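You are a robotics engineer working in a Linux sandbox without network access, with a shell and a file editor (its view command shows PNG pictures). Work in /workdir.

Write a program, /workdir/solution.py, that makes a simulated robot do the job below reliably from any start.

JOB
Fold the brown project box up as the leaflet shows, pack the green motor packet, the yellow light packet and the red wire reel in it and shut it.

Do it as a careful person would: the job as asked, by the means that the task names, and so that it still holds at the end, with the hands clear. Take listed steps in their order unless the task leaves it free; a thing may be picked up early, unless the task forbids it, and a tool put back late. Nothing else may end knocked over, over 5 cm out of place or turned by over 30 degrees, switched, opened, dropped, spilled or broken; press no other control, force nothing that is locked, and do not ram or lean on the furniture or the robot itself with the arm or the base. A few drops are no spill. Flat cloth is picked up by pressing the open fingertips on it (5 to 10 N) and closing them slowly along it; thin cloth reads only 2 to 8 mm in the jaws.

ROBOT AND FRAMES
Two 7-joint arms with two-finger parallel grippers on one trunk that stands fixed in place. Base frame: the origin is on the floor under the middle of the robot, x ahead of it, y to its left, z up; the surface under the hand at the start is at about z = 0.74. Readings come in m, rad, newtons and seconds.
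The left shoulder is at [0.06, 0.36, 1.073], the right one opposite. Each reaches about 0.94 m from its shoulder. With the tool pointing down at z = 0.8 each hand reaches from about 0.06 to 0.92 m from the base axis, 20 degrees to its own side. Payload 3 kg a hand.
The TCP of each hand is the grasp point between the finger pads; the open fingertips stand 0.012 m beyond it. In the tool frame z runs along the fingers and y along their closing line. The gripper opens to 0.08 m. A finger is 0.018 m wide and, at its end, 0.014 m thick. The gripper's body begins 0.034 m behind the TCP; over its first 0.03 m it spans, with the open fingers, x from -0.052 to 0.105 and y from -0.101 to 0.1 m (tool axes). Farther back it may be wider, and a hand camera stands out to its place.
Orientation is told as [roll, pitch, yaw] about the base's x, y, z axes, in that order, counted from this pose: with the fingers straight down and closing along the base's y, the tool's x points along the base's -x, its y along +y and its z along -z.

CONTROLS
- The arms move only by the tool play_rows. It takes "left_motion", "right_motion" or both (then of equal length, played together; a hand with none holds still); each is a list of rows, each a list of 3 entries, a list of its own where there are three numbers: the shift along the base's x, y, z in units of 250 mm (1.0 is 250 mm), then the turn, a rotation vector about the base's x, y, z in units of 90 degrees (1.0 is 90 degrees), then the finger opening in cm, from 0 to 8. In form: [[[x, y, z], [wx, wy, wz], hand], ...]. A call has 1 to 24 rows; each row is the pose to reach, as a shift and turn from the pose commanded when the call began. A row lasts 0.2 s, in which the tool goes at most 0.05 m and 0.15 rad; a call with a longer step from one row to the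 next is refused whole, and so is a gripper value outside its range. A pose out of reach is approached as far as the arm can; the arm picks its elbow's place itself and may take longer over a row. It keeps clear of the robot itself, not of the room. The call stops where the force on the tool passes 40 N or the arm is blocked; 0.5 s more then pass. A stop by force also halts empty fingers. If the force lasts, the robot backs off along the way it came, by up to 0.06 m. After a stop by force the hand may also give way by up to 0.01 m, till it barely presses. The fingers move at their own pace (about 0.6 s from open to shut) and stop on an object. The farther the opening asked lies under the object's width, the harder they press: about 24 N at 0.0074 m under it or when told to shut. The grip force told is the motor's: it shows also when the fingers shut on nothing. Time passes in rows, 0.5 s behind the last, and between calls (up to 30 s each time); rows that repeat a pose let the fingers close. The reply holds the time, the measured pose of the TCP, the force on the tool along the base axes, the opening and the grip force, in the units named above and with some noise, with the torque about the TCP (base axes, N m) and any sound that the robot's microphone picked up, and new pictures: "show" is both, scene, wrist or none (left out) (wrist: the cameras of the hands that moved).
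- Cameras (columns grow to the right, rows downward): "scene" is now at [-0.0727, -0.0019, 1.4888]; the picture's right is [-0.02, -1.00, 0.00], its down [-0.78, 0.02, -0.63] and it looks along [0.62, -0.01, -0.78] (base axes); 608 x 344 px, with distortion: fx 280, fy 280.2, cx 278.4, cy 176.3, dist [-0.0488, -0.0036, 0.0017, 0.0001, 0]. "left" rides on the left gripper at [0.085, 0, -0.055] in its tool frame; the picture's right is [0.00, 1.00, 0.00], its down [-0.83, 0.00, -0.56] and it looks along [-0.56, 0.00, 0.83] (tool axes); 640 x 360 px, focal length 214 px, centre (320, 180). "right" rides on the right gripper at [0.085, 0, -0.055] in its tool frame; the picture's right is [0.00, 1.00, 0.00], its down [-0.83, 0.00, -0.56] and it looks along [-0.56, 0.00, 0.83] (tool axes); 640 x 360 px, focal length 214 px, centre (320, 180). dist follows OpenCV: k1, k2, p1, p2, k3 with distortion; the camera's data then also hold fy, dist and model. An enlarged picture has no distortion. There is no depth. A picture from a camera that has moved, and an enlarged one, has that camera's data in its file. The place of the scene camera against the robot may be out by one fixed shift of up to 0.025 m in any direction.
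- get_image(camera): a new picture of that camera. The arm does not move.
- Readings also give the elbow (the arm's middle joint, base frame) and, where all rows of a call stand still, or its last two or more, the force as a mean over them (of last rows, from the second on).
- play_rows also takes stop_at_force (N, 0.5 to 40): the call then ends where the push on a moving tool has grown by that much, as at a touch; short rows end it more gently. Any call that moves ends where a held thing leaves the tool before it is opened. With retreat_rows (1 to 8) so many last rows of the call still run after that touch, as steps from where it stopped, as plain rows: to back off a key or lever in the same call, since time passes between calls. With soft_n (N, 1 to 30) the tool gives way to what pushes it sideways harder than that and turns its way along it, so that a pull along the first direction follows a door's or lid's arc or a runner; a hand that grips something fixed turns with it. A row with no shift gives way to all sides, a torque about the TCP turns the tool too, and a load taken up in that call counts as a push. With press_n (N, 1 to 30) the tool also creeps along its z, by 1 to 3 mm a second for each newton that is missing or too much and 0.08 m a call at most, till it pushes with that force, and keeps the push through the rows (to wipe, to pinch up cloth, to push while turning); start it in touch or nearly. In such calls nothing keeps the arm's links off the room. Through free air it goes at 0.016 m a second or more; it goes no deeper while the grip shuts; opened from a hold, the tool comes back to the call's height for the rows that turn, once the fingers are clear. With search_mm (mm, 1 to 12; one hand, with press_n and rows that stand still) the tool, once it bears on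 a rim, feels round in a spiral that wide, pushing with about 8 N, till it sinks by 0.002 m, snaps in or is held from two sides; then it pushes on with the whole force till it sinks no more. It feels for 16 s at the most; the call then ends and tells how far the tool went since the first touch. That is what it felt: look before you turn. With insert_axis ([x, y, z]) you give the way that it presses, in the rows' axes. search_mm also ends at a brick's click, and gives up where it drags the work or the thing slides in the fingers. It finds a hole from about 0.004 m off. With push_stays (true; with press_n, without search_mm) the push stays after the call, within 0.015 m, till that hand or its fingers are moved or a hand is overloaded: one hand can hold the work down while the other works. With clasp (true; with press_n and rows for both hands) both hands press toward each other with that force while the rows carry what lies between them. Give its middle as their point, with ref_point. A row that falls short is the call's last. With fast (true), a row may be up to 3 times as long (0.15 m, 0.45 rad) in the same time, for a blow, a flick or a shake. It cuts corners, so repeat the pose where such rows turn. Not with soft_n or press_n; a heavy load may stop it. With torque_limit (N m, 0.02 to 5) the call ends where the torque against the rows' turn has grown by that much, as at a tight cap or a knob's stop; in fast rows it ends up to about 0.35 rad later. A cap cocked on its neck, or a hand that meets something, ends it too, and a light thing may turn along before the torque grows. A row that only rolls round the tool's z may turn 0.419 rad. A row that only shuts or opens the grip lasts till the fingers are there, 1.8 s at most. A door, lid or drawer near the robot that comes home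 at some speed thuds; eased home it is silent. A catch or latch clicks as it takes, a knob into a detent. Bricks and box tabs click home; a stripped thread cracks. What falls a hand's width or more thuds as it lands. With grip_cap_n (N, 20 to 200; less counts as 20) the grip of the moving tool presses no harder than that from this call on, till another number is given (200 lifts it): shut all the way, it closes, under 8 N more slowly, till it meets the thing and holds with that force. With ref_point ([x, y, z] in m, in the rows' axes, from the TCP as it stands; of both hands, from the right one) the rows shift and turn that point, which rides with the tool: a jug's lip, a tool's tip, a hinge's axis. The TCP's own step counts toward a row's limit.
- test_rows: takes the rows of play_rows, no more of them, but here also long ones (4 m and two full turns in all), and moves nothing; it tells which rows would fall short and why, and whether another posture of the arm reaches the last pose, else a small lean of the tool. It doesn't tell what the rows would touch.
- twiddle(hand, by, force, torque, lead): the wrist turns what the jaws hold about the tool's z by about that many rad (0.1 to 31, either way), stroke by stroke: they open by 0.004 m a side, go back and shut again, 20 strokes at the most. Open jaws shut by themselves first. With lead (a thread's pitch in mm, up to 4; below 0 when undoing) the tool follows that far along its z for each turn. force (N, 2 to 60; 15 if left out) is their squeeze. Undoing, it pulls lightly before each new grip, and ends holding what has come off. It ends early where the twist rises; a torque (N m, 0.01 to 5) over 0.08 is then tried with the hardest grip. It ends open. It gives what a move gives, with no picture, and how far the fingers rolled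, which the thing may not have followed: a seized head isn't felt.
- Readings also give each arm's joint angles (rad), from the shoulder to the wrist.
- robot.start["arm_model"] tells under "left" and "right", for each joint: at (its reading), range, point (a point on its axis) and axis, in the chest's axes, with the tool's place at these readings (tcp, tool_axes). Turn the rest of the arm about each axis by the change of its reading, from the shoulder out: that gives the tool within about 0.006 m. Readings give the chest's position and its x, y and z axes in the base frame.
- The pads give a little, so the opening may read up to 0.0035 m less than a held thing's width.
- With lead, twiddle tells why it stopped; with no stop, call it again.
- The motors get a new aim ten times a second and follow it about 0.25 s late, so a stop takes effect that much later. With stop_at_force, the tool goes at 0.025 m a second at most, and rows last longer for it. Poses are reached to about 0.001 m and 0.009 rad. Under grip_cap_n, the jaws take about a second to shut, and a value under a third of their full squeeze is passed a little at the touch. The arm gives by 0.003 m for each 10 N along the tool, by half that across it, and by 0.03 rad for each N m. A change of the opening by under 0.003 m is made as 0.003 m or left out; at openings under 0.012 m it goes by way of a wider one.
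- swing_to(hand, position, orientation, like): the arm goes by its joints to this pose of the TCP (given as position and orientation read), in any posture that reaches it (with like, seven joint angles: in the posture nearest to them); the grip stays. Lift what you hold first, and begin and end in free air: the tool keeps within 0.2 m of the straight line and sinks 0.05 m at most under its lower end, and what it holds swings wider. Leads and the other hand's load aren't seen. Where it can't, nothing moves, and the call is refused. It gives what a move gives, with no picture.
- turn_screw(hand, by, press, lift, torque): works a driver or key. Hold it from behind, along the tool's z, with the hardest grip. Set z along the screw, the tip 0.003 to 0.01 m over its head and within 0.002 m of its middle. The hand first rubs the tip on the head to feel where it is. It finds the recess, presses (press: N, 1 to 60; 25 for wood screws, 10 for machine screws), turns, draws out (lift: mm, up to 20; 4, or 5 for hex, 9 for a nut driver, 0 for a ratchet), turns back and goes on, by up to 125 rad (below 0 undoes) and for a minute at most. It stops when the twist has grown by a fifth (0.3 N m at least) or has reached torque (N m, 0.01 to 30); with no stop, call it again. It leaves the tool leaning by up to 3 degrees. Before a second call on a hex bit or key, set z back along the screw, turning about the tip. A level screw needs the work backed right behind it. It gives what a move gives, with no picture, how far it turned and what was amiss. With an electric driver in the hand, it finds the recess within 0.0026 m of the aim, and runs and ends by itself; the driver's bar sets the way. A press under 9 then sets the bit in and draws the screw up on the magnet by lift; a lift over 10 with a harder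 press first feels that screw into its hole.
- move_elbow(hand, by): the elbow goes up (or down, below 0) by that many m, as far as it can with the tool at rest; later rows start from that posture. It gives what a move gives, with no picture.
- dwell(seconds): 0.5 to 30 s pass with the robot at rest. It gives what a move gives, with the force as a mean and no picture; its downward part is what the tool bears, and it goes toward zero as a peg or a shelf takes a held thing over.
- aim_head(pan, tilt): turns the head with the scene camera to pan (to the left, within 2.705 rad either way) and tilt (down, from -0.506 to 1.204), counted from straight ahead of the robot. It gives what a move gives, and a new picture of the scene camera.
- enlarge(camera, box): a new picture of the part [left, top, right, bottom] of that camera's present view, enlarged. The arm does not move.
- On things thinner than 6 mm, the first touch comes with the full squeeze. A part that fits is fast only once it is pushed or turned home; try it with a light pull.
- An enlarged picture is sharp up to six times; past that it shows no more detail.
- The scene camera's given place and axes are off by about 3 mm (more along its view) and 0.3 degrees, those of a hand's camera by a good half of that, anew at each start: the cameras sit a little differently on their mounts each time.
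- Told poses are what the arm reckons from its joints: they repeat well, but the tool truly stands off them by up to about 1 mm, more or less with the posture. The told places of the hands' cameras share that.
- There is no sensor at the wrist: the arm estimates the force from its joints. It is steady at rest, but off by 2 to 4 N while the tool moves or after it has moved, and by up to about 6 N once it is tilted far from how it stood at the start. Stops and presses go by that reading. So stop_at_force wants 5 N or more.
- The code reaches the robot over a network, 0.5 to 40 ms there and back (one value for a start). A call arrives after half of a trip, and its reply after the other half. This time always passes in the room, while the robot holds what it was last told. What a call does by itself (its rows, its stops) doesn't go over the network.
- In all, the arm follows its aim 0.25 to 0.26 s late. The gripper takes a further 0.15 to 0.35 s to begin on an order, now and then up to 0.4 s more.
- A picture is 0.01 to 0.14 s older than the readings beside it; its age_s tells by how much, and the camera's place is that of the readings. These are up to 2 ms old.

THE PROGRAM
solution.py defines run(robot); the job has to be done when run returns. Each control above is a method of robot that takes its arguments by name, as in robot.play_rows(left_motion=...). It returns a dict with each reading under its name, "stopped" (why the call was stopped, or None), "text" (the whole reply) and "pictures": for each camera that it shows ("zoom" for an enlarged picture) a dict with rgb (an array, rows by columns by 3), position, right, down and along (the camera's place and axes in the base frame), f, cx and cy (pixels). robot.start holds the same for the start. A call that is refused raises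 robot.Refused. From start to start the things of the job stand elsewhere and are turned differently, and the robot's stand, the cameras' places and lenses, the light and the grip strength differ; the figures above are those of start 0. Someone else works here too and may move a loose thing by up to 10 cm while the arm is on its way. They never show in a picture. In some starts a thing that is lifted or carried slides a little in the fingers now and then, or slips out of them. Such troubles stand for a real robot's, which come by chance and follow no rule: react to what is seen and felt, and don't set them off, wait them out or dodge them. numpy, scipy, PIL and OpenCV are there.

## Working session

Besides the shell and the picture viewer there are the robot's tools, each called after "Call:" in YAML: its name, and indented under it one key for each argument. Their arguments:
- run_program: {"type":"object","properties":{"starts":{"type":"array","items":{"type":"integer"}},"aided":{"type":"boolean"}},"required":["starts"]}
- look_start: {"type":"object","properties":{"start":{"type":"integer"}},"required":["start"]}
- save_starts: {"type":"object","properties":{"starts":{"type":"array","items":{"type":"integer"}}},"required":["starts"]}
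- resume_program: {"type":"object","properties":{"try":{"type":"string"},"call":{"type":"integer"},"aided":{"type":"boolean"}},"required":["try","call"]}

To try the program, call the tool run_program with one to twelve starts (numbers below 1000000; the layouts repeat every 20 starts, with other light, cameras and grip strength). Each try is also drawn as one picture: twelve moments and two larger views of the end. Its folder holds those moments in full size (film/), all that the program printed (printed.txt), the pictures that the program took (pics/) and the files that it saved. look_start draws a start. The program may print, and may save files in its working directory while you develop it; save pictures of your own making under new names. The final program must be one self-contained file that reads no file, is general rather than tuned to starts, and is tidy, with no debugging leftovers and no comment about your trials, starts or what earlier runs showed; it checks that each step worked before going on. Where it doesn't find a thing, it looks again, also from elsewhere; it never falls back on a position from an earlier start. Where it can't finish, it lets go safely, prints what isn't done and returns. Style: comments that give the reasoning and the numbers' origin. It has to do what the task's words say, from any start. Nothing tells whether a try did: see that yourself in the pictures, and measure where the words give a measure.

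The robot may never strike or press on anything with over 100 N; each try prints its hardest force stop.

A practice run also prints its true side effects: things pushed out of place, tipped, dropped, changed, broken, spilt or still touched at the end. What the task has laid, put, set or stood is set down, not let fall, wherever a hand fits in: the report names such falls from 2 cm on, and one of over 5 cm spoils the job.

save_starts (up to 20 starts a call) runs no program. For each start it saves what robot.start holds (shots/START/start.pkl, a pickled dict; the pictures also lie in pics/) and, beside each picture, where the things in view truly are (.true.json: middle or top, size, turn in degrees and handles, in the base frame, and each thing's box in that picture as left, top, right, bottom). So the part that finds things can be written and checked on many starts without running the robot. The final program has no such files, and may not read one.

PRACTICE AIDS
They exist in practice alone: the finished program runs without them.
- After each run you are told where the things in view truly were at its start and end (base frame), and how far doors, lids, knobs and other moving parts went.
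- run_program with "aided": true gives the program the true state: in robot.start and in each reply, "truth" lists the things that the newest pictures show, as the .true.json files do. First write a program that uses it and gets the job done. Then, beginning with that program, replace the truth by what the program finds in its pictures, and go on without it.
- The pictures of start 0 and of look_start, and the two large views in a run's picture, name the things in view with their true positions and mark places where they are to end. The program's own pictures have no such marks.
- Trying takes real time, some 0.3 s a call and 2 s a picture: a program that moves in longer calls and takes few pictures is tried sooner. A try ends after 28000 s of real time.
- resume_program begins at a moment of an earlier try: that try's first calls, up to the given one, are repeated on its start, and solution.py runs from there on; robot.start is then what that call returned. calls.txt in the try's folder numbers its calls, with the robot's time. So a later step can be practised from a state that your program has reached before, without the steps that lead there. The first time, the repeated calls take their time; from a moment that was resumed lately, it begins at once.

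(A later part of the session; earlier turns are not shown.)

Call:
run_program:
  starts: [3000,3001,3002,3003,3004,3005,3006,3007,3011,3014,3016,3019]
  aided: false

```text
start 3000: the program ran to its end; ended at 805 s after 422 calls; force stops 0; side effects: none; picture: runs/110_start3000/film.png
truly, at the start (base frame, m): brown project box middle [0.541, 0.001, 0.741], turned -74.0 degrees; green motor packet middle [0.624, 0.235, 0.75], turned -130.0 degrees; brown project box inside top [0.542, 0.002, 0.743], turned -74.0 degrees; yellow light packet middle [0.434, 0.17, 0.749], turned 28.0 degrees; red wire reel middle [0.583, -0.242, 0.75], turned 102.0 degrees; brown project box left back ear middle [0.585, 0.129, 0.741], turned to 0.0 degrees (shut 90.0, open 0.0); brown project box left side middle [0.51, 0.108, 0.741], turned to 0.0 degrees (shut 90.0, open 0.0); brown project box left front ear middle [0.433, 0.085, 0.741], turned to -0.0 degrees (shut 90.0, open 0.0); brown project box left lid wing middle [0.661, 0.14, 0.741], turned to 0.0 degrees (shut 90.0, open 0.0); brown project box back wall middle [0.616, 0.023, 0.741], turned to -0.0 degrees (shut 90.0, open 0.0); brown project box lid middle [0.686, 0.043, 0.741], turned to -0.0 degrees (shut 90.0, open 0.0); brown project box front wall middle [0.465, -0.02, 0.741], turned to -0.0 degrees (shut 90.0, open 0.0); brown project box right side middle [0.571, -0.105, 0.741], turned to 0.0 degrees (shut 90.0, open 0.0); brown project box right front ear middle [0.494, -0.127, 0.741], turned to -0.0 degrees (shut 90.0, open 0.0); brown project box wall top middle [0.441, -0.027, 0.741], turned to -0.0 degrees (shut 90.0, open 0.0); brown project box right back ear middle [0.646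, -0.083, 0.741], turned to 0.0 degrees (shut 90.0, open 0.0)
truly, at the end (base frame, m): brown project box middle [0.525, -0.058, 0.741], turned 1.0 degrees; yellow light packet middle [0.489, -0.071, 0.752], turned -89.0 degrees; rover battery middle [0.466, 0.527, 0.755], turned -90.0 degrees; brass thumb nut middle [0.526, 0.52, 0.754], turned 90.0 degrees; deck spacer middle [0.586, 0.52, 0.766], turned 90.0 degrees; brass thumb nut middle [0.526, 0.57, 0.754], turned 90.0 degrees; rover battery middle [0.466, 0.595, 0.755], turned -90.0 degrees; deck spacer middle [0.586, 0.57, 0.766], turned 90.0 degrees; rover parts board middle [0.521, 0.595, 0.752], turned -90.0 degrees; brown project box wall top middle [0.526, -0.111, 0.784], turned to 92.3 degrees (shut 90.0, open 0.0); brown project box left front ear middle [0.465, -0.112, 0.762], turned to 89.6 degrees (shut 90.0, open 0.0); brown project box front wall middle [0.526, -0.114, 0.763], turned to 89.3 degrees (shut 90.0, open 0.0); brown project box inner wall middle [0.526, -0.107, 0.763], turned to 86.7 degrees (shut 90.0, open 0.0); brown project box lid flap middle [0.526, -0.103, 0.767], turned to 86.3 degrees (shut 90.0, open 0.0); rover deck middle [0.706, 0.606, 0.763], turned 0.0 degrees; brown project box left side middle [0.436, -0.06, 0.763], turned to 91.5 degrees (shut 90.0, open 0.0)
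truly, parts that move: brown project box left back ear turns from 90 (shut) to 0 (open) degrees: 0 at the start, -31.3 to 156.2 on the way, 89.4 at the end; brown project box left side turns from 90 (shut) to 0 (open) degrees: 0 at the start, -0.2 to 149.1 on the way, 91.5 at the end; brown project box left front ear turns from 90 (shut) to 0 (open) degrees: -0 at the start, -30.7 to 155 on the way, 89.6 at the end; brown project box left lid wing turns from 90 (shut) to 0 (open) degrees: 0 at the start, -0.4 to 164.5 on the way, 97.4 at the end; brown project box back wall turns from 90 (shut) to 0 (open) degrees: -0 at the start, -0.3 to 90.6 on the way, 86.6 at the end; brown project box lid turns from 90 (shut) to 0 (open) degrees: -0 at the start, -0 to 93.1 on the way, 93 at the end; brown project box front wall turns from 90 (shut) to 0 (open) degrees: -0 at the start, -0 to 90.6 on the way, 89.3 at the end; brown project box right side turns from 90 (shut) to 0 (open) degrees: 0 at the start, 0 to 148.3 on the way, 90.3 at the end

start 3001: the program ran to its end; ended at 863 s after 486 calls; force stops 0; side effects: none; picture: runs/110_start3001/film.png
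truly, at the start (base frame, m): brown project box middle [0.623, 0.042, 0.741], turned 93.0 degrees; green motor packet middle [0.709, 0.279, 0.75], turned -125.0 degrees; brown project box inside top [0.621, 0.042, 0.743], turned 93.0 degrees; yellow light packet middle [0.505, 0.265, 0.749], turned 68.0 degrees; red wire reel middle [0.423, -0.247, 0.75], turned 168.0 degrees; brass thumb nut middle [0.526, 0.52, 0.754], turned 90.0 degrees; rover battery middle [0.466, 0.527, 0.755], turned -90.0 degrees; deck spacer middle [0.586, 0.52, 0.766], turned 90.0 degrees; brown project box right back ear middle [0.539, 0.148, 0.741], turned to 0.0 degrees (shut 90.0, open 0.0); brown project box right lid wing middle [0.464, 0.133, 0.741], turned to 0.0 degrees (shut 90.0, open 0.0); brown project box right side middle [0.616, 0.153, 0.741], turned to 0.0 degrees (shut 90.0, open 0.0); brass thumb nut middle [0.526, 0.57, 0.754], turned 90.0 degrees; brown project box left back ear middle [0.552, -0.072, 0.741], turned to 0.0 degrees (shut 90.0, open 0.0); deck spacer middle [0.586, 0.57, 0.766], turned 90.0 degrees; brown project box left side middle [0.63, -0.068, 0.741], turned to 0.0 degrees (shut 90.0, open 0.0); rover battery middle [0.466, 0.595, 0.755], turned -90.0 degrees
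truly, at the end (base frame, m): brown project box middle [0.526, -0.056, 0.741], turned 1.0 degrees; rover battery middle [0.466, 0.527, 0.755], turned -90.0 degrees; brass thumb nut middle [0.526, 0.52, 0.754], turned 90.0 degrees; deck spacer middle [0.586, 0.52, 0.766], turned 90.0 degrees; brass thumb nut middle [0.526, 0.57, 0.754], turned 90.0 degrees; rover battery middle [0.466, 0.595, 0.755], turned -90.0 degrees; rover parts board middle [0.521, 0.595, 0.752], turned -90.0 degrees; brown project box wall top middle [0.527, -0.11, 0.784], turned to 95.0 degrees (shut 90.0, open 0.0); brown project box front wall middle [0.527, -0.113, 0.763], turned to 89.3 degrees (shut 90.0, open 0.0); brown project box inner wall middle [0.527, -0.106, 0.763], turned to 84.0 degrees (shut 90.0, open 0.0); brown project box lid flap middle [0.527, -0.101, 0.767], turned to 86.2 degrees (shut 90.0, open 0.0); rover deck middle [0.706, 0.606, 0.763], turned 0.0 degrees; brown project box left side middle [0.437, -0.058, 0.763], turned to 89.9 degrees (shut 90.0, open 0.0); brown project box left lid wing middle [0.443, -0.053, 0.769], turned to 96.2 degrees (shut 90.0, open 0.0); brown project box lid middle [0.526, -0.049, 0.784], turned to 93.1 degrees (shut 90.0, open 0.0); brown project box right lid wing middle [0.609, -0.05, 0.769], turned to 96.2 degrees (shut 90.0, open 0.0)
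truly, parts that move: brown project box right back ear turns from 90 (shut) to 0 (open) degrees: 0 at the start, -27.8 to 155.7 on the way, 89.4 at the end; brown project box right lid wing turns from 90 (shut) to 0 (open) degrees: 0 at the start, -0.3 to 162.5 on the way, 96.2 at the end; brown project box right side turns from 90 (shut) to 0 (open) degrees: 0 at the start, 0 to 148.2 on the way, 91.5 at the end; brown project box left back ear turns from 90 (shut) to 0 (open) degrees: 0 at the start, -32 to 155.1 on the way, 89.3 at the end; brown project box left side turns from 90 (shut) to 0 (open) degrees: 0 at the start, -0.4 to 149.3 on the way, 89.9 at the end; brown project box left lid wing turns from 90 (shut) to 0 (open) degrees: 0 at the start, 0 to 162.8 on the way, 96.2 at the end; brown project box back wall turns from 90 (shut) to 0 (open) degrees: -0 at the start, -0.3 to 90.6 on the way, 87.1 at the end; brown project box right front ear turns from 90 (shut) to 0 (open) degrees: -0 at the start, -27.8 to 155 on the way, 89.6 at the end
While trying to bring the things round to the right: the hand lost what it held.
While trying to pack the yellow light packet: the hand lost what it held.
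While trying to pack the red wire reel: the hand lost what it held.

start 3002: the program ran to its end; ended at 803 s after 415 calls; force stops 0; side effects: none; picture: runs/110_start3002/film.png
truly, at the start (base frame, m): brown project box middle [0.468, -0.052, 0.741], turned -107.0 degrees; green motor packet middle [0.326, 0.183, 0.75], turned 102.0 degrees; brown project box inside top [0.47, -0.053, 0.743], turned -107.0 degrees; yellow light packet middle [0.558, 0.131, 0.749], turned -146.0 degrees; red wire reel middle [0.569, -0.362, 0.75], turned 73.0 degrees; deck spacer middle [0.486, 0.47, 0.766], turned 90.0 degrees; brown project box right back ear middle [0.51, -0.181, 0.741], turned to 0.0 degrees (shut 90.0, open 0.0); brown project box right lid wing middle [0.586, -0.193, 0.741], turned to 0.0 degrees (shut 90.0, open 0.0); brown project box right side middle [0.436, -0.158, 0.741], turned to 0.0 degrees (shut 90.0, open 0.0); brown project box left side middle [0.501, 0.054, 0.741], turned to 0.0 degrees (shut 90.0, open 0.0); brown project box left back ear middle [0.575, 0.03, 0.741], turned to 0.0 degrees (shut 90.0, open 0.0); brown project box back wall middle [0.543, -0.075, 0.741], turned to -0.0 degrees (shut 90.0, open 0.0); brass thumb nut middle [0.426, 0.47, 0.754], turned 90.0 degrees; brown project box lid middle [0.613, -0.097, 0.741], turned to -0.0 degrees (shut 90.0, open 0.0); deck spacer middle [0.486, 0.52, 0.766], turned 90.0 degrees; brown project box left front ear middle [0.424, 0.077, 0.741], turned to -0.0 degrees (shut 90.0, open 0.0)
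truly, at the end (base frame, m): brown project box middle [0.481, -0.097, 0.741], turned 0.0 degrees; green motor packet middle [0.521, -0.112, 0.753], turned 90.0 degrees; brown project box inside top [0.481, -0.095, 0.743], turned 0.0 degrees; yellow light packet middle [0.446, -0.112, 0.752], turned 90.0 degrees; deck spacer middle [0.486, 0.47, 0.766], turned 90.0 degrees; brass thumb nut middle [0.426, 0.47, 0.754], turned 90.0 degrees; deck spacer middle [0.486, 0.52, 0.766], turned 90.0 degrees; rover battery middle [0.366, 0.477, 0.755], turned -90.0 degrees; brass thumb nut middle [0.426, 0.52, 0.754], turned 90.0 degrees; rover parts board middle [0.421, 0.545, 0.752], turned -90.0 degrees; rover battery middle [0.366, 0.545, 0.755], turned -90.0 degrees; rover deck middle [0.606, 0.556, 0.763], turned 0.0 degrees; brown project box wall top middle [0.481, -0.151, 0.784], turned to 94.9 degrees (shut 90.0, open 0.0); deck rest middle [0.606, 0.555, 0.748], turned -90.0 degrees; brown project box front wall middle [0.481, -0.154, 0.763], turned to 89.4 degrees (shut 90.0, open 0.0); brown project box inner wall middle [0.481, -0.147, 0.763], turned to 84.1 degrees (shut 90.0, open 0.0)
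truly, parts that move: brown project box right back ear turns from 90 (shut) to 0 (open) degrees: 0 at the start, -27.8 to 157 on the way, 89.4 at the end; brown project box right lid wing turns from 90 (shut) to 0 (open) degrees: 0 at the start, -0.4 to 165.3 on the way, 95.4 at the end; brown project box right side turns from 90 (shut) to 0 (open) degrees: 0 at the start, 0 to 148.2 on the way, 91.5 at the end; brown project box left side turns from 90 (shut) to 0 (open) degrees: 0 at the start, -0.1 to 150.8 on the way, 91.5 at the end; brown project box left back ear turns from 90 (shut) to 0 (open) degrees: 0 at the start, -38 to 155.6 on the way, 89.4 at the end; brown project box back wall turns from 90 (shut) to 0 (open) degrees: -0 at the start, -0.4 to 90.6 on the way, 86.6 at the end; brown project box lid turns from 90 (shut) to 0 (open) degrees: -0 at the start, -0 to 93.2 on the way, 93.1 at the end; brown project box left front ear turns from 90 (shut) to 0 (open) degrees: -0 at the start, -37.4 to 155.4 on the way, 89.6 at the end
Not yet able to fold the far wing.

start 3003: the program ran to its end; ended at 802 s after 434 calls; force stops 1, the hardest at 40 N; side effects: none; picture: runs/110_start3003/film.png
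truly, at the start (base frame, m): brown project box middle [0.536, -0.039, 0.741], turned -95.0 degrees; green motor packet middle [0.608, 0.209, 0.75], turned -26.0 degrees; brown project box inside top [0.538, -0.039, 0.743], turned -95.0 degrees; yellow light packet middle [0.445, 0.165, 0.749], turned -19.0 degrees; red wire reel middle [0.444, -0.286, 0.75], turned 12.0 degrees; brown project box left back ear middle [0.623, 0.065, 0.741], turned to 0.0 degrees (shut 90.0, open 0.0); brown project box left side middle [0.545, 0.071, 0.741], turned to 0.0 degrees (shut 90.0, open 0.0); brown project box left lid wing middle [0.698, 0.048, 0.741], turned to 0.0 degrees (shut 90.0, open 0.0); deck spacer middle [0.536, 0.42, 0.766], turned 90.0 degrees; brown project box left front ear middle [0.465, 0.078, 0.741], turned to -0.0 degrees (shut 90.0, open 0.0); brass thumb nut middle [0.476, 0.42, 0.754], turned 90.0 degrees; brown project box right back ear middle [0.604, -0.155, 0.741], turned to 0.0 degrees (shut 90.0, open 0.0); deck spacer middle [0.536, 0.47, 0.766], turned 90.0 degrees; brown project box right side middle [0.527, -0.149, 0.741], turned to 0.0 degrees (shut 90.0, open 0.0); brown project box back wall middle [0.614, -0.045, 0.741], turned to -0.0 degrees (shut 90.0, open 0.0); brown project box lid middle [0.687, -0.051, 0.741], turned to -0.0 degrees (shut 90.0, open 0.0)
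truly, at the end (base frame, m): brown project box middle [0.522, -0.065, 0.741], turned 2.0 degrees; green motor packet middle [0.561, -0.077, 0.753], turned -88.0 degrees; brown project box inside top [0.522, -0.064, 0.743], turned 2.0 degrees; yellow light packet middle [0.487, -0.079, 0.752], turned -88.0 degrees; red wire reel middle [0.523, -0.033, 0.753], turned 13.0 degrees; brass thumb nut middle [0.476, 0.42, 0.754], turned 90.0 degrees; rover battery middle [0.416, 0.427, 0.755], turned -90.0 degrees; deck spacer middle [0.536, 0.42, 0.766], turned 90.0 degrees; brass thumb nut middle [0.476, 0.47, 0.754], turned 90.0 degrees; deck spacer middle [0.536, 0.47, 0.766], turned 90.0 degrees; rover battery middle [0.416, 0.495, 0.755], turned -90.0 degrees; rover parts board middle [0.471, 0.495, 0.752], turned -90.0 degrees; rover deck middle [0.656, 0.506, 0.763], turned 0.0 degrees; deck rest middle [0.656, 0.505, 0.748], turned -90.0 degrees; brown project box wall top middle [0.524, -0.119, 0.784], turned to 95.0 degrees (shut 90.0, open 0.0); brown project box left front ear middle [0.462, -0.121, 0.762], turned to 89.6 degrees (shut 90.0, open 0.0)
truly, parts that move: brown project box left back ear turns from 90 (shut) to 0 (open) degrees: 0 at the start, -29.9 to 154.9 on the way, 89.4 at the end; brown project box left side turns from 90 (shut) to 0 (open) degrees: 0 at the start, -0.2 to 148.8 on the way, 91.3 at the end; brown project box left lid wing turns from 90 (shut) to 0 (open) degrees: 0 at the start, -0.2 to 165.2 on the way, 97.8 at the end; brown project box left front ear turns from 90 (shut) to 0 (open) degrees: -0 at the start, -29.3 to 159.5 on the way, 89.6 at the end; brown project box right back ear turns from 90 (shut) to 0 (open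) degrees: 0 at the start, -27.7 to 156.4 on the way, 89.4 at the end; brown project box right side turns from 90 (shut) to 0 (open) degrees: 0 at the start, 0 to 147.7 on the way, 91.5 at the end; brown project box back wall turns from 90 (shut) to 0 (open) degrees: -0 at the start, -0.3 to 90.6 on the way, 86.6 at the end; brown project box lid turns from 90 (shut) to 0 (open) degrees: -0 at the start, -0.1 to 93.2 on the way, 93.2 at the end
While trying to raise the front wall: stopped in row 4 (left hand): the force on the tool passed its limit at 40 N (the readings are from after the stop); the commanded pose is now the measured one.

start 3004: the program ran to its end; ended at 792 s after 422 calls; force stops 0; side effects: none; picture: runs/110_start3004/film.png
truly, at the start (base frame, m): brown project box middle [0.632, 0.072, 0.741], turned -119.0 degrees; green motor packet middle [0.736, 0.318, 0.75], turned 122.0 degrees; brown project box inside top [0.633, 0.071, 0.743], turned -119.0 degrees; yellow light packet middle [0.544, 0.291, 0.749], turned -5.0 degrees; red wire reel middle [0.579, -0.118, 0.75], turned 26.0 degrees; brown project box right front ear middle [0.508, 0.014, 0.741], turned to -0.0 degrees (shut 90.0, open 0.0); brown project box right side middle [0.579, -0.025, 0.741], turned to 0.0 degrees (shut 90.0, open 0.0); brown project box right back ear middle [0.647, -0.062, 0.741], turned to 0.0 degrees (shut 90.0, open 0.0); brown project box front wall middle [0.563, 0.11, 0.741], turned to -0.0 degrees (shut 90.0, open 0.0); brown project box wall top middle [0.541, 0.121, 0.741], turned to -0.0 degrees (shut 90.0, open 0.0); brown project box inner wall middle [0.52, 0.133, 0.741], turned to 0.0 degrees (shut 90.0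, open 0.0); brown project box right lid wing middle [0.719, -0.089, 0.741], turned to 0.0 degrees (shut 90.0, open 0.0); brown project box back wall middle [0.7, 0.035, 0.741], turned to -0.0 degrees (shut 90.0, open 0.0); brown project box left front ear middle [0.614, 0.208, 0.741], turned to -0.0 degrees (shut 90.0, open 0.0); brown project box lid middle [0.764, 0.0, 0.741], turned to -0.0 degrees (shut 90.0, open 0.0); brown project box left side middle [0.685, 0.169, 0.741], turned to 0.0 degrees (shut 90.0, open 0.0)
truly, at the end (base frame, m): brown project box middle [0.562, 0.006, 0.741], turned 2.0 degrees; green motor packet middle [0.601, -0.006, 0.753], turned 92.0 degrees; yellow light packet middle [0.527, -0.011, 0.752], turned -88.0 degrees; rover battery middle [0.516, 0.627, 0.755], turned -90.0 degrees; brass thumb nut middle [0.576, 0.62, 0.754], turned 90.0 degrees; brass thumb nut middle [0.576, 0.67, 0.754], turned 90.0 degrees; rover battery middle [0.516, 0.695, 0.755], turned -90.0 degrees; rover parts board middle [0.571, 0.695, 0.752], turned -90.0 degrees; brown project box left back ear middle [0.495, 0.057, 0.763], turned to 89.4 degrees (shut 90.0, open 0.0); brown project box back wall middle [0.56, 0.063, 0.763], turned to 87.0 degrees (shut 90.0, open 0.0); brown project box left front ear middle [0.502, -0.05, 0.763], turned to 89.6 degrees (shut 90.0, open 0.0); brown project box wall top middle [0.564, -0.048, 0.785], turned to 85.0 degrees (shut 90.0, open 0.0); brown project box front wall middle [0.564, -0.051, 0.763], turned to 89.3 degrees (shut 90.0, open 0.0); brown project box inner wall middle [0.564, -0.044, 0.764], turned to 94.2 degrees (shut 90.0, open 0.0); brown project box lid flap middle [0.564, -0.04, 0.768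], turned to 86.4 degrees (shut 90.0, open 0.0); brown project box right back ear middle [0.625, 0.062, 0.763], turned to 89.3 degrees (shut 90.0, open 0.0)
truly, parts that move: brown project box right front ear turns from 90 (shut) to 0 (open) degrees: -0 at the start, -25.3 to 155.5 on the way, 89.5 at the end; brown project box right side turns from 90 (shut) to 0 (open) degrees: 0 at the start, 0 to 147.1 on the way, 89.5 at the end; brown project box right back ear turns from 90 (shut) to 0 (open) degrees: 0 at the start, -25.8 to 156.4 on the way, 89.3 at the end; brown project box front wall turns from 90 (shut) to 0 (open) degrees: -0 at the start, -0 to 90.6 on the way, 89.3 at the end; brown project box wall top turns from 90 (shut) to 0 (open) degrees: -0 at the start, -0.4 to 98.1 on the way, 85 at the end; brown project box inner wall turns from 90 (shut) to 0 (open) degrees: 0 at the start, -0.1 to 98.6 on the way, 94.2 at the end; brown project box right lid wing turns from 90 (shut) to 0 (open) degrees: 0 at the start, -0.1 to 160.1 on the way, 94.3 at the end; brown project box back wall turns from 90 (shut) to 0 (open) degrees: -0 at the start, -0.2 to 90.6 on the way, 87 at the end
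While trying to clear the table round the blank: the hand lost what it held.

start 3005: the program ran to its end; ended at 886 s after 486 calls; force stops 1, the hardest at 40 N; side effects: none; picture: runs/110_start3005/film.png
truly, at the start (base frame, m): brown project box middle [0.471, -0.004, 0.741], turned 55.0 degrees; green motor packet middle [0.495, 0.273, 0.75], turned 129.0 degrees; brown project box inside top [0.469, -0.003, 0.743], turned 55.0 degrees; yellow light packet middle [0.59, 0.261, 0.749], turned 142.0 degrees; red wire reel middle [0.337, -0.161, 0.75], turned -162.0 degrees; brown project box inner wall middle [0.575, -0.078, 0.741], turned to -0.0 degrees (shut 90.0, open 0.0); brown project box wall top middle [0.555, -0.064, 0.741], turned to -0.0 degrees (shut 90.0, open 0.0); brown project box front wall middle [0.535, -0.049, 0.741], turned to -0.0 degrees (shut 90.0, open 0.0); brown project box left front ear middle [0.472, -0.141, 0.741], turned to -0.0 degrees (shut 90.0, open 0.0); brown project box right front ear middle [0.6, 0.04, 0.741], turned to -0.0 degrees (shut 90.0, open 0.0); brown project box left side middle [0.407, -0.095, 0.741], turned to 0.0 degrees (shut 90.0, open 0.0); brown project box right side middle [0.534, 0.086, 0.741], turned to 0.0 degrees (shut 90.0, open 0.0); brown project box back wall middle [0.407, 0.041, 0.741], turned to -0.0 degrees (shut 90.0, open 0.0); brown project box left back ear middle [0.343, -0.05, 0.741], turned to 0.0 degrees (shut 90.0, open 0.0); deck spacer middle [0.486, 0.62, 0.766], turned 90.0 degrees; brown project box right lid wing middle [0.403, 0.166, 0.741], turned to 0.0 degrees (shut 90.0, open 0.0)
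truly, at the end (base frame, m): brown project box middle [0.471, -0.104, 0.741], turned 0.0 degrees; green motor packet middle [0.508, -0.116, 0.753], turned 90.0 degrees; yellow light packet middle [0.434, -0.117, 0.752], turned 90.0 degrees; deck spacer middle [0.486, 0.62, 0.766], turned 90.0 degrees; brown project box wall top middle [0.471, -0.157, 0.785], turned to 88.4 degrees (shut 90.0, open 0.0); brass thumb nut middle [0.426, 0.62, 0.754], turned 90.0 degrees; brown project box front wall middle [0.471, -0.161, 0.763], turned to 89.3 degrees (shut 90.0, open 0.0); brown project box inner wall middle [0.471, -0.154, 0.764], turned to 91.5 degrees (shut 90.0, open 0.0); brown project box lid flap middle [0.471, -0.149, 0.767], turned to 85.7 degrees (shut 90.0, open 0.0); rover battery middle [0.366, 0.627, 0.755], turned -90.0 degrees; brown project box right front ear middle [0.533, -0.157, 0.763], turned to 89.5 degrees (shut 90.0, open 0.0); deck spacer middle [0.486, 0.67, 0.766], turned 90.0 degrees; brass thumb nut middle [0.426, 0.67, 0.754], turned 90.0 degrees; brown project box lid middle [0.471, -0.097, 0.785], turned to 92.9 degrees (shut 90.0, open 0.0); brown project box left lid wing middle [0.388, -0.099, 0.769], turned to 96.6 degrees (shut 90.0, open 0.0); brown project box left side middle [0.383, -0.104, 0.763], turned to 91.5 degrees (shut 90.0, open 0.0)
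truly, parts that move: brown project box inner wall turns from 90 (shut) to 0 (open) degrees: -0 at the start, -0 to 107.4 on the way, 91.5 at the end; brown project box wall top turns from 90 (shut) to 0 (open) degrees: -0 at the start, -0.3 to 98.1 on the way, 88.4 at the end; brown project box front wall turns from 90 (shut) to 0 (open) degrees: -0 at the start, -0.1 to 90.6 on the way, 89.3 at the end; brown project box left front ear turns from 90 (shut) to 0 (open) degrees: -0 at the start, -29.4 to 155.4 on the way, 89.6 at the end; brown project box right front ear turns from 90 (shut) to 0 (open) degrees: -0 at the start, -27.8 to 155.7 on the way, 89.5 at the end; brown project box left side turns from 90 (shut) to 0 (open) degrees: 0 at the start, 0 to 148.8 on the way, 91.5 at the end; brown project box right side turns from 90 (shut) to 0 (open) degrees: 0 at the start, -0.1 to 148.4 on the way, 89.6 at the end; brown project box back wall turns from 90 (shut) to 0 (open) degrees: -0 at the start, -0.5 to 90.6 on the way, 86.7 at the end
While trying to turn the blank: stopped in row 6 (right hand): the force on the tool passed its limit at 40 N (the readings are from after the stop); the commanded pose is now the measured one.

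start 3006: the program ran to its end; ended at 846 s after 454 calls; force stops 0; side effects: none; picture: runs/110_start3006/film.png
truly, at the start (base frame, m): brown project box middle [0.409, -0.048, 0.741], turned -77.0 degrees; green motor packet middle [0.38, 0.144, 0.75], turned 142.0 degrees; brown project box inside top [0.41, -0.048, 0.743], turned -77.0 degrees; yellow light packet middle [0.569, 0.176, 0.749], turned 58.0 degrees; red wire reel middle [0.586, -0.206, 0.75], turned 71.0 degrees; brown project box right lid wing middle [0.581, -0.111, 0.741], turned to 0.0 degrees (shut 90.0, open 0.0); brown project box right back ear middle [0.509, -0.139, 0.741], turned to 0.0 degrees (shut 90.0, open 0.0); brown project box right side middle [0.433, -0.156, 0.741], turned to 0.0 degrees (shut 90.0, open 0.0); box leaflet middle [0.839, -0.121, 0.873], turned -104.0 degrees; brown project box left lid wing middle [0.536, 0.083, 0.741], turned to 0.0 degrees (shut 90.0, open 0.0); brown project box lid middle [0.556, -0.015, 0.741], turned to -0.0 degrees (shut 90.0, open 0.0); brown project box back wall middle [0.485, -0.031, 0.741], turned to -0.0 degrees (shut 90.0, open 0.0); brown project box lid flap middle [0.623, 0.001, 0.741], turned to 0.0 degrees (shut 90.0, open 0.0); brown project box left back ear middle [0.46, 0.077, 0.741], turned to 0.0 degrees (shut 90.0, open 0.0); brown project box right front ear middle [0.355, -0.174, 0.741], turned to -0.0 degrees (shut 90.0, open 0.0); brown project box left side middle [0.384, 0.06, 0.741], turned to 0.0 degrees (shut 90.0, open 0.0)
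truly, at the end (base frame, m): brown project box middle [0.493, -0.092, 0.741], turned 2.0 degrees; green motor packet middle [0.531, -0.105, 0.753], turned 92.0 degrees; brown project box inside top [0.492, -0.09, 0.743], turned 2.0 degrees; yellow light packet middle [0.457, -0.106, 0.752], turned 92.0 degrees; deck spacer middle [0.486, 0.52, 0.766], turned 90.0 degrees; brass thumb nut middle [0.426, 0.52, 0.754], turned 90.0 degrees; rover battery middle [0.366, 0.527, 0.755], turned -90.0 degrees; deck spacer middle [0.486, 0.57, 0.766], turned 90.0 degrees; brass thumb nut middle [0.426, 0.57, 0.754], turned 90.0 degrees; rover parts board middle [0.421, 0.595, 0.752], turned -90.0 degrees; rover battery middle [0.366, 0.595, 0.755], turned -90.0 degrees; brown project box wall top middle [0.494, -0.145, 0.784], turned to 93.5 degrees (shut 90.0, open 0.0); brown project box front wall middle [0.494, -0.149, 0.763], turned to 89.3 degrees (shut 90.0, open 0.0); rover deck middle [0.606, 0.606, 0.763], turned 0.0 degrees; brown project box inner wall middle [0.494, -0.142, 0.763], turned to 85.6 degrees (shut 90.0, open 0.0); brown project box lid flap middle [0.494, -0.137, 0.767], turned to 86.3 degrees (shut 90.0, open 0.0)
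truly, parts that move: brown project box right lid wing turns from 90 (shut) to 0 (open) degrees: 0 at the start, 0 to 160.7 on the way, 95 at the end; brown project box right back ear turns from 90 (shut) to 0 (open) degrees: 0 at the start, -28.8 to 156.3 on the way, 89.4 at the end; brown project box right side turns from 90 (shut) to 0 (open) degrees: 0 at the start, 0 to 148.5 on the way, 91.5 at the end; brown project box left lid wing turns from 90 (shut) to 0 (open) degrees: 0 at the start, -0.4 to 164.3 on the way, 96.7 at the end; brown project box lid turns from 90 (shut) to 0 (open) degrees: -0 at the start, -0 to 93.1 on the way, 93.1 at the end; brown project box back wall turns from 90 (shut) to 0 (open) degrees: -0 at the start, -0.5 to 90.6 on the way, 86.5 at the end; brown project box lid flap turns from 90 (shut) to 0 (open) degrees: 0 at the start, -0.3 to 95.4 on the way, 86.3 at the end; brown project box left back ear turns from 90 (shut) to 0 (open) degrees: 0 at the start, -32.7 to 159.4 on the way, 89.4 at the end

start 3007: the program ran to its end; ended at 806 s after 420 calls; force stops 0; side effects: none; picture: runs/110_start3007/film.png
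truly, at the start (base frame, m): brown project box middle [0.42, 0.014, 0.741], turned -104.0 degrees; green motor packet middle [0.549, 0.368, 0.75], turned -177.0 degrees; brown project box inside top [0.422, 0.013, 0.743], turned -104.0 degrees; yellow light packet middle [0.501, 0.242, 0.749], turned 142.0 degrees; red wire reel middle [0.34, -0.207, 0.75], turned -74.0 degrees; deck spacer middle [0.486, 0.57, 0.766], turned 90.0 degrees; brass thumb nut middle [0.426, 0.57, 0.754], turned 90.0 degrees; deck spacer middle [0.486, 0.62, 0.766], turned 90.0 degrees; rover battery middle [0.366, 0.577, 0.755], turned -90.0 degrees; brown project box right lid wing middle [0.545, -0.121, 0.741], turned to 0.0 degrees (shut 90.0, open 0.0); brass thumb nut middle [0.426, 0.62, 0.754], turned 90.0 degrees; brown project box lid flap middle [0.633, -0.041, 0.741], turned to 0.0 degrees (shut 90.0, open 0.0); brown project box left side middle [0.448, 0.121, 0.741], turned to 0.0 degrees (shut 90.0, open 0.0); brown project box right back ear middle [0.468, -0.112, 0.741], turned to 0.0 degrees (shut 90.0, open 0.0); rover deck middle [0.606, 0.656, 0.763], turned 0.0 degrees; rover parts board middle [0.421, 0.645, 0.752], turned -90.0 degrees
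truly, at the end (base frame, m): brown project box middle [0.523, -0.056, 0.741], turned 1.0 degrees; yellow light packet middle [0.487, -0.07, 0.752], turned 91.0 degrees; deck spacer middle [0.486, 0.57, 0.766], turned 90.0 degrees; brass thumb nut middle [0.426, 0.57, 0.754], turned 90.0 degrees; rover battery middle [0.366, 0.577, 0.755], turned -90.0 degrees; deck spacer middle [0.486, 0.62, 0.766], turned 90.0 degrees; brass thumb nut middle [0.426, 0.62, 0.754], turned 90.0 degrees; rover parts board middle [0.421, 0.645, 0.752], turned -90.0 degrees; rover battery middle [0.366, 0.645, 0.755], turned -90.0 degrees; brown project box wall top middle [0.524, -0.109, 0.785], turned to 87.8 degrees (shut 90.0, open 0.0); brown project box left front ear middle [0.462, -0.11, 0.763], turned to 89.6 degrees (shut 90.0, open 0.0); brown project box front wall middle [0.524, -0.112, 0.763], turned to 89.4 degrees (shut 90.0, open 0.0); rover deck middle [0.606, 0.656, 0.763], turned 0.0 degrees; brown project box inner wall middle [0.524, -0.106, 0.764], turned to 92.1 degrees (shut 90.0, open 0.0); brown project box lid flap middle [0.524, -0.101, 0.767], turned to 85.7 degrees (shut 90.0, open 0.0); brown project box left side middle [0.434, -0.057, 0.763], turned to 91.0 degrees (shut 90.0, open 0.0)
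truly, parts that move: brown project box right lid wing turns from 90 (shut) to 0 (open) degrees: 0 at the start, 0 to 163.2 on the way, 96.5 at the end; brown project box lid flap turns from 90 (shut) to 0 (open) degrees: 0 at the start, 0 to 96.3 on the way, 85.7 at the end; brown project box left side turns from 90 (shut) to 0 (open) degrees: 0 at the start, -0.1 to 149.7 on the way, 91 at the end; brown project box right back ear turns from 90 (shut) to 0 (open) degrees: 0 at the start, -28.2 to 156 on the way, 89.2 at the end; brown project box left front ear turns from 90 (shut) to 0 (open) degrees: -0 at the start, -33.3 to 158.4 on the way, 89.6 at the end; brown project box right side turns from 90 (shut) to 0 (open) degrees: 0 at the start, 0 to 148.3 on the way, 89.1 at the end; brown project box left back ear turns from 90 (shut) to 0 (open) degrees: 0 at the start, -33.9 to 156.3 on the way, 89.4 at the end; brown project box back wall turns from 90 (shut) to 0 (open) degrees: -0 at the start, -0.3 to 90.6 on the way, 86.5 at the end

start 3011: the program ran to its end; ended at 819 s after 431 calls; force stops 0; side effects: none; picture: runs/110_start3011/film.png
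truly, at the start (base frame, m): brown project box middle [0.507, 0.056, 0.741], turned 112.0 degrees; green motor packet middle [0.377, 0.315, 0.75], turned -119.0 degrees; brown project box inside top [0.506, 0.055, 0.743], turned 112.0 degrees; yellow light packet middle [0.497, 0.263, 0.749], turned 3.0 degrees; red wire reel middle [0.389, -0.191, 0.75], turned 129.0 degrees; brown project box right front ear middle [0.54, 0.189, 0.741], turned to -0.0 degrees (shut 90.0, open 0.0); deck spacer middle [0.486, 0.57, 0.766], turned 90.0 degrees; brown project box left side middle [0.549, -0.046, 0.741], turned to 0.0 degrees (shut 90.0, open 0.0); brown project box right side middle [0.466, 0.159, 0.741], turned to 0.0 degrees (shut 90.0, open 0.0); brown project box left back ear middle [0.477, -0.075, 0.741], turned to 0.0 degrees (shut 90.0, open 0.0); brass thumb nut middle [0.426, 0.57, 0.754], turned 90.0 degrees; brown project box left front ear middle [0.623, -0.016, 0.741], turned to -0.0 degrees (shut 90.0, open 0.0); deck spacer middle [0.486, 0.62, 0.766], turned 90.0 degrees; brown project box left lid wing middle [0.402, -0.094, 0.741], turned to 0.0 degrees (shut 90.0, open 0.0); rover battery middle [0.366, 0.577, 0.755], turned -90.0 degrees; brass thumb nut middle [0.426, 0.62, 0.754], turned 90.0 degrees
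truly, at the end (base frame, m): brown project box middle [0.514, -0.067, 0.741], turned 2.0 degrees; brown project box inside top [0.513, -0.065, 0.743], turned 2.0 degrees; yellow light packet middle [0.478, -0.082, 0.752], turned -88.0 degrees; deck spacer middle [0.486, 0.57, 0.766], turned 90.0 degrees; brass thumb nut middle [0.426, 0.57, 0.754], turned 90.0 degrees; rover battery middle [0.366, 0.577, 0.755], turned -90.0 degrees; deck spacer middle [0.486, 0.62, 0.766], turned 90.0 degrees; brass thumb nut middle [0.426, 0.62, 0.754], turned 90.0 degrees; rover parts board middle [0.421, 0.645, 0.752], turned -90.0 degrees; rover battery middle [0.366, 0.645, 0.755], turned -90.0 degrees; brown project box wall top middle [0.515, -0.121, 0.785], turned to 89.7 degrees (shut 90.0, open 0.0); brown project box left front ear middle [0.454, -0.123, 0.763], turned to 89.6 degrees (shut 90.0, open 0.0); brown project box front wall middle [0.516, -0.124, 0.763], turned to 89.3 degrees (shut 90.0, open 0.0); brown project box inner wall middle [0.515, -0.117, 0.763], turned to 89.4 degrees (shut 90.0, open 0.0); brown project box lid flap middle [0.515, -0.112, 0.767], turned to 86.4 degrees (shut 90.0, open 0.0); rover deck middle [0.606, 0.656, 0.763], turned 0.0 degrees
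truly, parts that move: brown project box right front ear turns from 90 (shut) to 0 (open) degrees: -0 at the start, -27.8 to 155.5 on the way, 89.6 at the end; brown project box left side turns from 90 (shut) to 0 (open) degrees: 0 at the start, -0.1 to 149.8 on the way, 90.5 at the end; brown project box right side turns from 90 (shut) to 0 (open) degrees: 0 at the start, 0 to 148.1 on the way, 91.4 at the end; brown project box left back ear turns from 90 (shut) to 0 (open) degrees: 0 at the start, -34 to 155.8 on the way, 89.3 at the end; brown project box left front ear turns from 90 (shut) to 0 (open) degrees: -0 at the start, -33.5 to 159.2 on the way, 89.6 at the end; brown project box left lid wing turns from 90 (shut) to 0 (open) degrees: 0 at the start, -0.2 to 167.3 on the way, 92.2 at the end; brown project box right back ear turns from 90 (shut) to 0 (open) degrees: 0 at the start, -27.8 to 155.8 on the way, 89.4 at the end; brown project box back wall turns from 90 (shut) to 0 (open) degrees: -0 at the start, -0.4 to 90.6 on the way, 86.6 at the end

start 3014: the program ran to its end; ended at 822 s after 433 calls; force stops 0; side effects: none; picture: runs/110_start3014/film.png
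truly, at the start (base frame, m): brown project box middle [0.587, -0.111, 0.741], turned -59.0 degrees; green motor packet middle [0.581, 0.103, 0.75], turned 152.0 degrees; brown project box inside top [0.589, -0.11, 0.743], turned -59.0 degrees; yellow light packet middle [0.777, 0.112, 0.749], turned 101.0 degrees; red wire reel middle [0.563, -0.325, 0.75], turned -111.0 degrees; brown project box left lid wing middle [0.667, 0.054, 0.741], turned to 0.0 degrees (shut 90.0, open 0.0); deck spacer middle [0.586, 0.47, 0.766], turned 90.0 degrees; brown project box left back ear middle [0.596, 0.023, 0.741], turned to 0.0 degrees (shut 90.0, open 0.0); brass thumb nut middle [0.526, 0.47, 0.754], turned 90.0 degrees; brown project box right front ear middle [0.576, -0.247, 0.741], turned to -0.0 degrees (shut 90.0, open 0.0); deck spacer middle [0.586, 0.52, 0.766], turned 90.0 degrees; rover battery middle [0.466, 0.477, 0.755], turned -90.0 degrees; brown project box right side middle [0.644, -0.206, 0.741], turned to 0.0 degrees (shut 90.0, open 0.0); brown project box left side middle [0.53, -0.017, 0.741], turned to 0.0 degrees (shut 90.0, open 0.0); brass thumb nut middle [0.526, 0.52, 0.754], turned 90.0 degrees; brown project box lid flap middle [0.775, 0.003, 0.741], turned to 0.0 degrees (shut 90.0, open 0.0)
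truly, at the end (base frame, m): brown project box middle [0.527, -0.053, 0.741], turned 2.0 degrees; yellow light packet middle [0.49, -0.067, 0.752], turned 91.0 degrees; rover battery middle [0.466, 0.477, 0.755], turned -90.0 degrees; brass thumb nut middle [0.526, 0.47, 0.754], turned 90.0 degrees; deck spacer middle [0.586, 0.47, 0.766], turned 90.0 degrees; brass thumb nut middle [0.526, 0.52, 0.754], turned 90.0 degrees; rover battery middle [0.466, 0.545, 0.755], turned -90.0 degrees; deck spacer middle [0.586, 0.52, 0.766], turned 90.0 degrees; rover parts board middle [0.521, 0.545, 0.752], turned -90.0 degrees; brown project box wall top middle [0.528, -0.107, 0.785], turned to 87.5 degrees (shut 90.0, open 0.0); brown project box front wall middle [0.529, -0.11, 0.763], turned to 89.4 degrees (shut 90.0, open 0.0); rover deck middle [0.706, 0.556, 0.763], turned 0.0 degrees; brown project box inner wall middle [0.528, -0.104, 0.764], turned to 93.1 degrees (shut 90.0, open 0.0); brown project box lid flap middle [0.528, -0.099, 0.767], turned to 85.0 degrees (shut 90.0, open 0.0); brown project box right front ear middle [0.59, -0.105, 0.762], turned to 89.6 degrees (shut 90.0, open 0.0); brown project box left side middle [0.438, -0.056, 0.763], turned to 90.4 degrees (shut 90.0, open 0.0)
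truly, parts that move: brown project box left lid wing turns from 90 (shut) to 0 (open) degrees: 0 at the start, 0 to 162.6 on the way, 95.8 at the end; brown project box left back ear turns from 90 (shut) to 0 (open) degrees: 0 at the start, -30.9 to 155.1 on the way, 89.3 at the end; brown project box right front ear turns from 90 (shut) to 0 (open) degrees: -0 at the start, -29 to 154.9 on the way, 89.6 at the end; brown project box right side turns from 90 (shut) to 0 (open) degrees: 0 at the start, 0 to 148.7 on the way, 91.5 at the end; brown project box left side turns from 90 (shut) to 0 (open) degrees: 0 at the start, -0.4 to 149 on the way, 90.4 at the end; brown project box lid flap turns from 90 (shut) to 0 (open) degrees: 0 at the start, -0.2 to 94.9 on the way, 85 at the end; brown project box inner wall turns from 90 (shut) to 0 (open) degrees: 0 at the start, 0 to 108.2 on the way, 93.1 at the end; brown project box wall top turns from 90 (shut) to 0 (open) degrees: -0 at the start, -0.2 to 98.2 on the way, 87.5 at the end

start 3016: the program ran to its end; ended at 892 s after 474 calls; force stops 0; side effects: none; picture: runs/110_start3016/film.png
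truly, at the start (base frame, m): brown project box middle [0.428, -0.052, 0.741], turned -81.0 degrees; green motor packet middle [0.332, 0.134, 0.75], turned -93.0 degrees; brown project box inside top [0.43, -0.051, 0.743], turned -81.0 degrees; yellow light packet middle [0.48, 0.144, 0.749], turned 69.0 degrees; red wire reel middle [0.433, -0.294, 0.75], turned 100.0 degrees; brown project box right back ear middle [0.522, -0.148, 0.741], turned to 0.0 degrees (shut 90.0, open 0.0); brown project box right side middle [0.445, -0.161, 0.741], turned to 0.0 degrees (shut 90.0, open 0.0); brown project box right lid wing middle [0.595, -0.126, 0.741], turned to 0.0 degrees (shut 90.0, open 0.0); brown project box right front ear middle [0.366, -0.173, 0.741], turned to -0.0 degrees (shut 90.0, open 0.0); brown project box back wall middle [0.505, -0.039, 0.741], turned to -0.0 degrees (shut 90.0, open 0.0); brown project box lid middle [0.577, -0.028, 0.741], turned to -0.0 degrees (shut 90.0, open 0.0); brown project box front wall middle [0.351, -0.064, 0.741], turned to -0.0 degrees (shut 90.0, open 0.0); brown project box lid flap middle [0.645, -0.017, 0.741], turned to 0.0 degrees (shut 90.0, open 0.0); brown project box wall top middle [0.326, -0.068, 0.741], turned to -0.0 degrees (shut 90.0, open 0.0); brown project box inner wall middle [0.302, -0.072, 0.741], turned to 0.0 degrees (shut 90.0, open 0.0); box leaflet middle [0.854, -0.086, 0.873], turned -86.0 degrees
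truly, at the end (base frame, m): brown project box middle [0.486, -0.095, 0.741], turned 2.0 degrees; brown project box inside top [0.485, -0.094, 0.743], turned 2.0 degrees; yellow light packet middle [0.448, -0.11, 0.752], turned 92.0 degrees; red wire reel middle [0.482, -0.063, 0.753], turned 58.0 degrees; deck spacer middle [0.436, 0.47, 0.766], turned 90.0 degrees; deck spacer middle [0.436, 0.52, 0.766], turned 90.0 degrees; brass thumb nut middle [0.376, 0.47, 0.754], turned 90.0 degrees; brass thumb nut middle [0.376, 0.52, 0.754], turned 90.0 degrees; rover battery middle [0.316, 0.477, 0.755], turned -90.0 degrees; rover parts board middle [0.371, 0.545, 0.752], turned -90.0 degrees; rover deck middle [0.556, 0.556, 0.763], turned 0.0 degrees; deck rest middle [0.556, 0.555, 0.748], turned -90.0 degrees; rover battery middle [0.316, 0.545, 0.755], turned -90.0 degrees; brown project box wall top middle [0.488, -0.149, 0.784], turned to 94.3 degrees (shut 90.0, open 0.0); brown project box front wall middle [0.488, -0.152, 0.763], turned to 89.3 degrees (shut 90.0, open 0.0); brown project box inner wall middle [0.488, -0.145, 0.763], turned to 84.8 degrees (shut 90.0, open 0.0)
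truly, parts that move: brown project box right back ear turns from 90 (shut) to 0 (open) degrees: 0 at the start, -30 to 158 on the way, 89.4 at the end; brown project box right side turns from 90 (shut) to 0 (open) degrees: 0 at the start, 0 to 148.8 on the way, 91.5 at the end; brown project box right lid wing turns from 90 (shut) to 0 (open) degrees: 0 at the start, 0 to 164.9 on the way, 97.7 at the end; brown project box right front ear turns from 90 (shut) to 0 (open) degrees: -0 at the start, -29.4 to 155.5 on the way, 89.6 at the end; brown project box back wall turns from 90 (shut) to 0 (open) degrees: -0 at the start, -0.5 to 90.6 on the way, 86.6 at the end; brown project box lid turns from 90 (shut) to 0 (open) degrees: -0 at the start, -0.1 to 93.2 on the way, 93.1 at the end; brown project box front wall turns from 90 (shut) to 0 (open) degrees: -0 at the start, -0 to 90.6 on the way, 89.3 at the end; brown project box lid flap turns from 90 (shut) to 0 (open) degrees: 0 at the start, 0 to 98.5 on the way, 86.3 at the end
Not yet able to fold the far side.

start 3019: the program ran to its end; ended at 898 s after 490 calls; force stops 0; side effects: none; picture: runs/110_start3019/film.png
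truly, at the start (base frame, m): brown project box middle [0.478, 0.084, 0.741], turned 110.0 degrees; green motor packet middle [0.38, 0.276, 0.75], turned 41.0 degrees; brown project box inside top [0.476, 0.083, 0.743], turned 110.0 degrees; yellow light packet middle [0.567, 0.345, 0.749], turned -97.0 degrees; red wire reel middle [0.452, -0.148, 0.75], turned 160.0 degrees; brown project box right front ear middle [0.516, 0.215, 0.741], turned to -0.0 degrees (shut 90.0, open 0.0); brown project box right side middle [0.44, 0.188, 0.741], turned to 0.0 degrees (shut 90.0, open 0.0); brown project box right back ear middle [0.367, 0.162, 0.741], turned to 0.0 degrees (shut 90.0, open 0.0); brown project box left back ear middle [0.442, -0.046, 0.741], turned to 0.0 degrees (shut 90.0, open 0.0); brown project box left side middle [0.515, -0.02, 0.741], turned to 0.0 degrees (shut 90.0, open 0.0); brown project box wall top middle [0.575, 0.119, 0.741], turned to -0.0 degrees (shut 90.0, open 0.0); brown project box inner wall middle [0.598, 0.127, 0.741], turned to -0.0 degrees (shut 90.0, open 0.0); brown project box front wall middle [0.551, 0.11, 0.741], turned to -0.0 degrees (shut 90.0, open 0.0); deck spacer middle [0.486, 0.62, 0.766], turned 90.0 degrees; brown project box left front ear middle [0.59, 0.007, 0.741], turned to -0.0 degrees (shut 90.0, open 0.0); brown project box left lid wing middle [0.366, -0.062, 0.741], turned to 0.0 degrees (shut 90.0, open 0.0)
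truly, at the end (base frame, m): brown project box middle [0.407, -0.145, 0.741], turned 0.0 degrees; yellow light packet middle [0.371, -0.159, 0.752], turned -91.0 degrees; red wire reel middle [0.408, -0.114, 0.753], turned 115.0 degrees; brown project box wall top middle [0.407, -0.199, 0.784], turned to 94.8 degrees (shut 90.0, open 0.0); brown project box front wall middle [0.407, -0.202, 0.763], turned to 89.4 degrees (shut 90.0, open 0.0); brown project box inner wall middle [0.407, -0.195, 0.763], turned to 84.3 degrees (shut 90.0, open 0.0); brown project box lid flap middle [0.407, -0.19, 0.767], turned to 86.3 degrees (shut 90.0, open 0.0); deck spacer middle [0.486, 0.62, 0.766], turned 90.0 degrees; brass thumb nut middle [0.426, 0.62, 0.754], turned 90.0 degrees; brown project box lid middle [0.407, -0.138, 0.784], turned to 93.1 degrees (shut 90.0, open 0.0); rover battery middle [0.366, 0.627, 0.755], turned -90.0 degrees; brown project box right lid wing middle [0.49, -0.14, 0.769], turned to 92.4 degrees (shut 90.0, open 0.0); brown project box right side middle [0.496, -0.145, 0.763], turned to 89.9 degrees (shut 90.0, open 0.0); deck spacer middle [0.486, 0.67, 0.766], turned 90.0 degrees; brass thumb nut middle [0.426, 0.67, 0.754], turned 90.0 degrees; brown project box left lid wing middle [0.324, -0.141, 0.769], turned to 98.7 degrees (shut 90.0, open 0.0)
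truly, parts that move: brown project box right front ear turns from 90 (shut) to 0 (open) degrees: -0 at the start, -29 to 155.3 on the way, 89.5 at the end; brown project box right side turns from 90 (shut) to 0 (open) degrees: 0 at the start, -0.1 to 148.7 on the way, 89.9 at the end; brown project box right back ear turns from 90 (shut) to 0 (open) degrees: 0 at the start, -29.6 to 156.3 on the way, 89.3 at the end; brown project box left back ear turns from 90 (shut) to 0 (open) degrees: 0 at the start, -36.5 to 159.1 on the way, 89.4 at the end; brown project box left side turns from 90 (shut) to 0 (open) degrees: 0 at the start, -0.3 to 150.4 on the way, 91.5 at the end; brown project box wall top turns from 90 (shut) to 0 (open) degrees: -0 at the start, -0.7 to 98.2 on the way, 94.8 at the end; brown project box inner wall turns from 90 (shut) to 0 (open) degrees: -0 at the start, -0.4 to 107.1 on the way, 84.3 at the end; brown project box front wall turns from 90 (shut) to 0 (open) degrees: -0 at the start, -0 to 90.8 on the way, 89.4 at the end
While trying to pack the green motor packet: the green motor packet is slipping out of the fingers.
```

```bash
cd /workdir && ls runs/110_start3000 runs/110_start3000/film && ls runs/110_start3000/pics | tail -8 && for d in runs/110_*; do echo "== $d"; cat $d/printed.txt | cut -c1-200; done
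```

```text
runs/110_start3000:
calls.txt
film
film.png
pics
printed.txt
solution.py

runs/110_start3000/film:
00_0s.png
01_24s.png
02_60s.png
03_82s.png
04_120s.png
05_178s.png
06_258s.png
07_360s.png
08_501s.png
09_592s.png
10_697s.png
11_805s.png
444_zoom.json
444_zoom.png
450_zoom.json
450_zoom.png
466_zoom.json
466_zoom.png
472_zoom.json
472_zoom.png
== runs/110_start3000
== runs/110_start3001
While trying to bring the things round to the right: the hand lost what it held.
While trying to pack the yellow light packet: the hand lost what it held.
While trying to pack the red wire reel: the hand lost what it held.
== runs/110_start3002
Not yet able to fold the far wing.
== runs/110_start3003
While trying to raise the front wall: stopped in row 4 (left hand): the force on the tool passed its limit at 40 N (the readings are from after the stop); the commanded pose is now the measured one.
== runs/110_start3004
While trying to clear the table round the blank: the hand lost what it held.
== runs/110_start3005
While trying to turn the blank: stopped in row 6 (right hand): the force on the tool passed its limit at 40 N (the readings are from after the stop); the commanded pose is now the measured one.
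== runs/110_start3006
== runs/110_start3007
== runs/110_start3011
== runs/110_start3014
== runs/110_start3016
Not yet able to fold the far side.
== runs/110_start3019
While trying to pack the green motor packet: the green motor packet is slipping out of the fingers.
```

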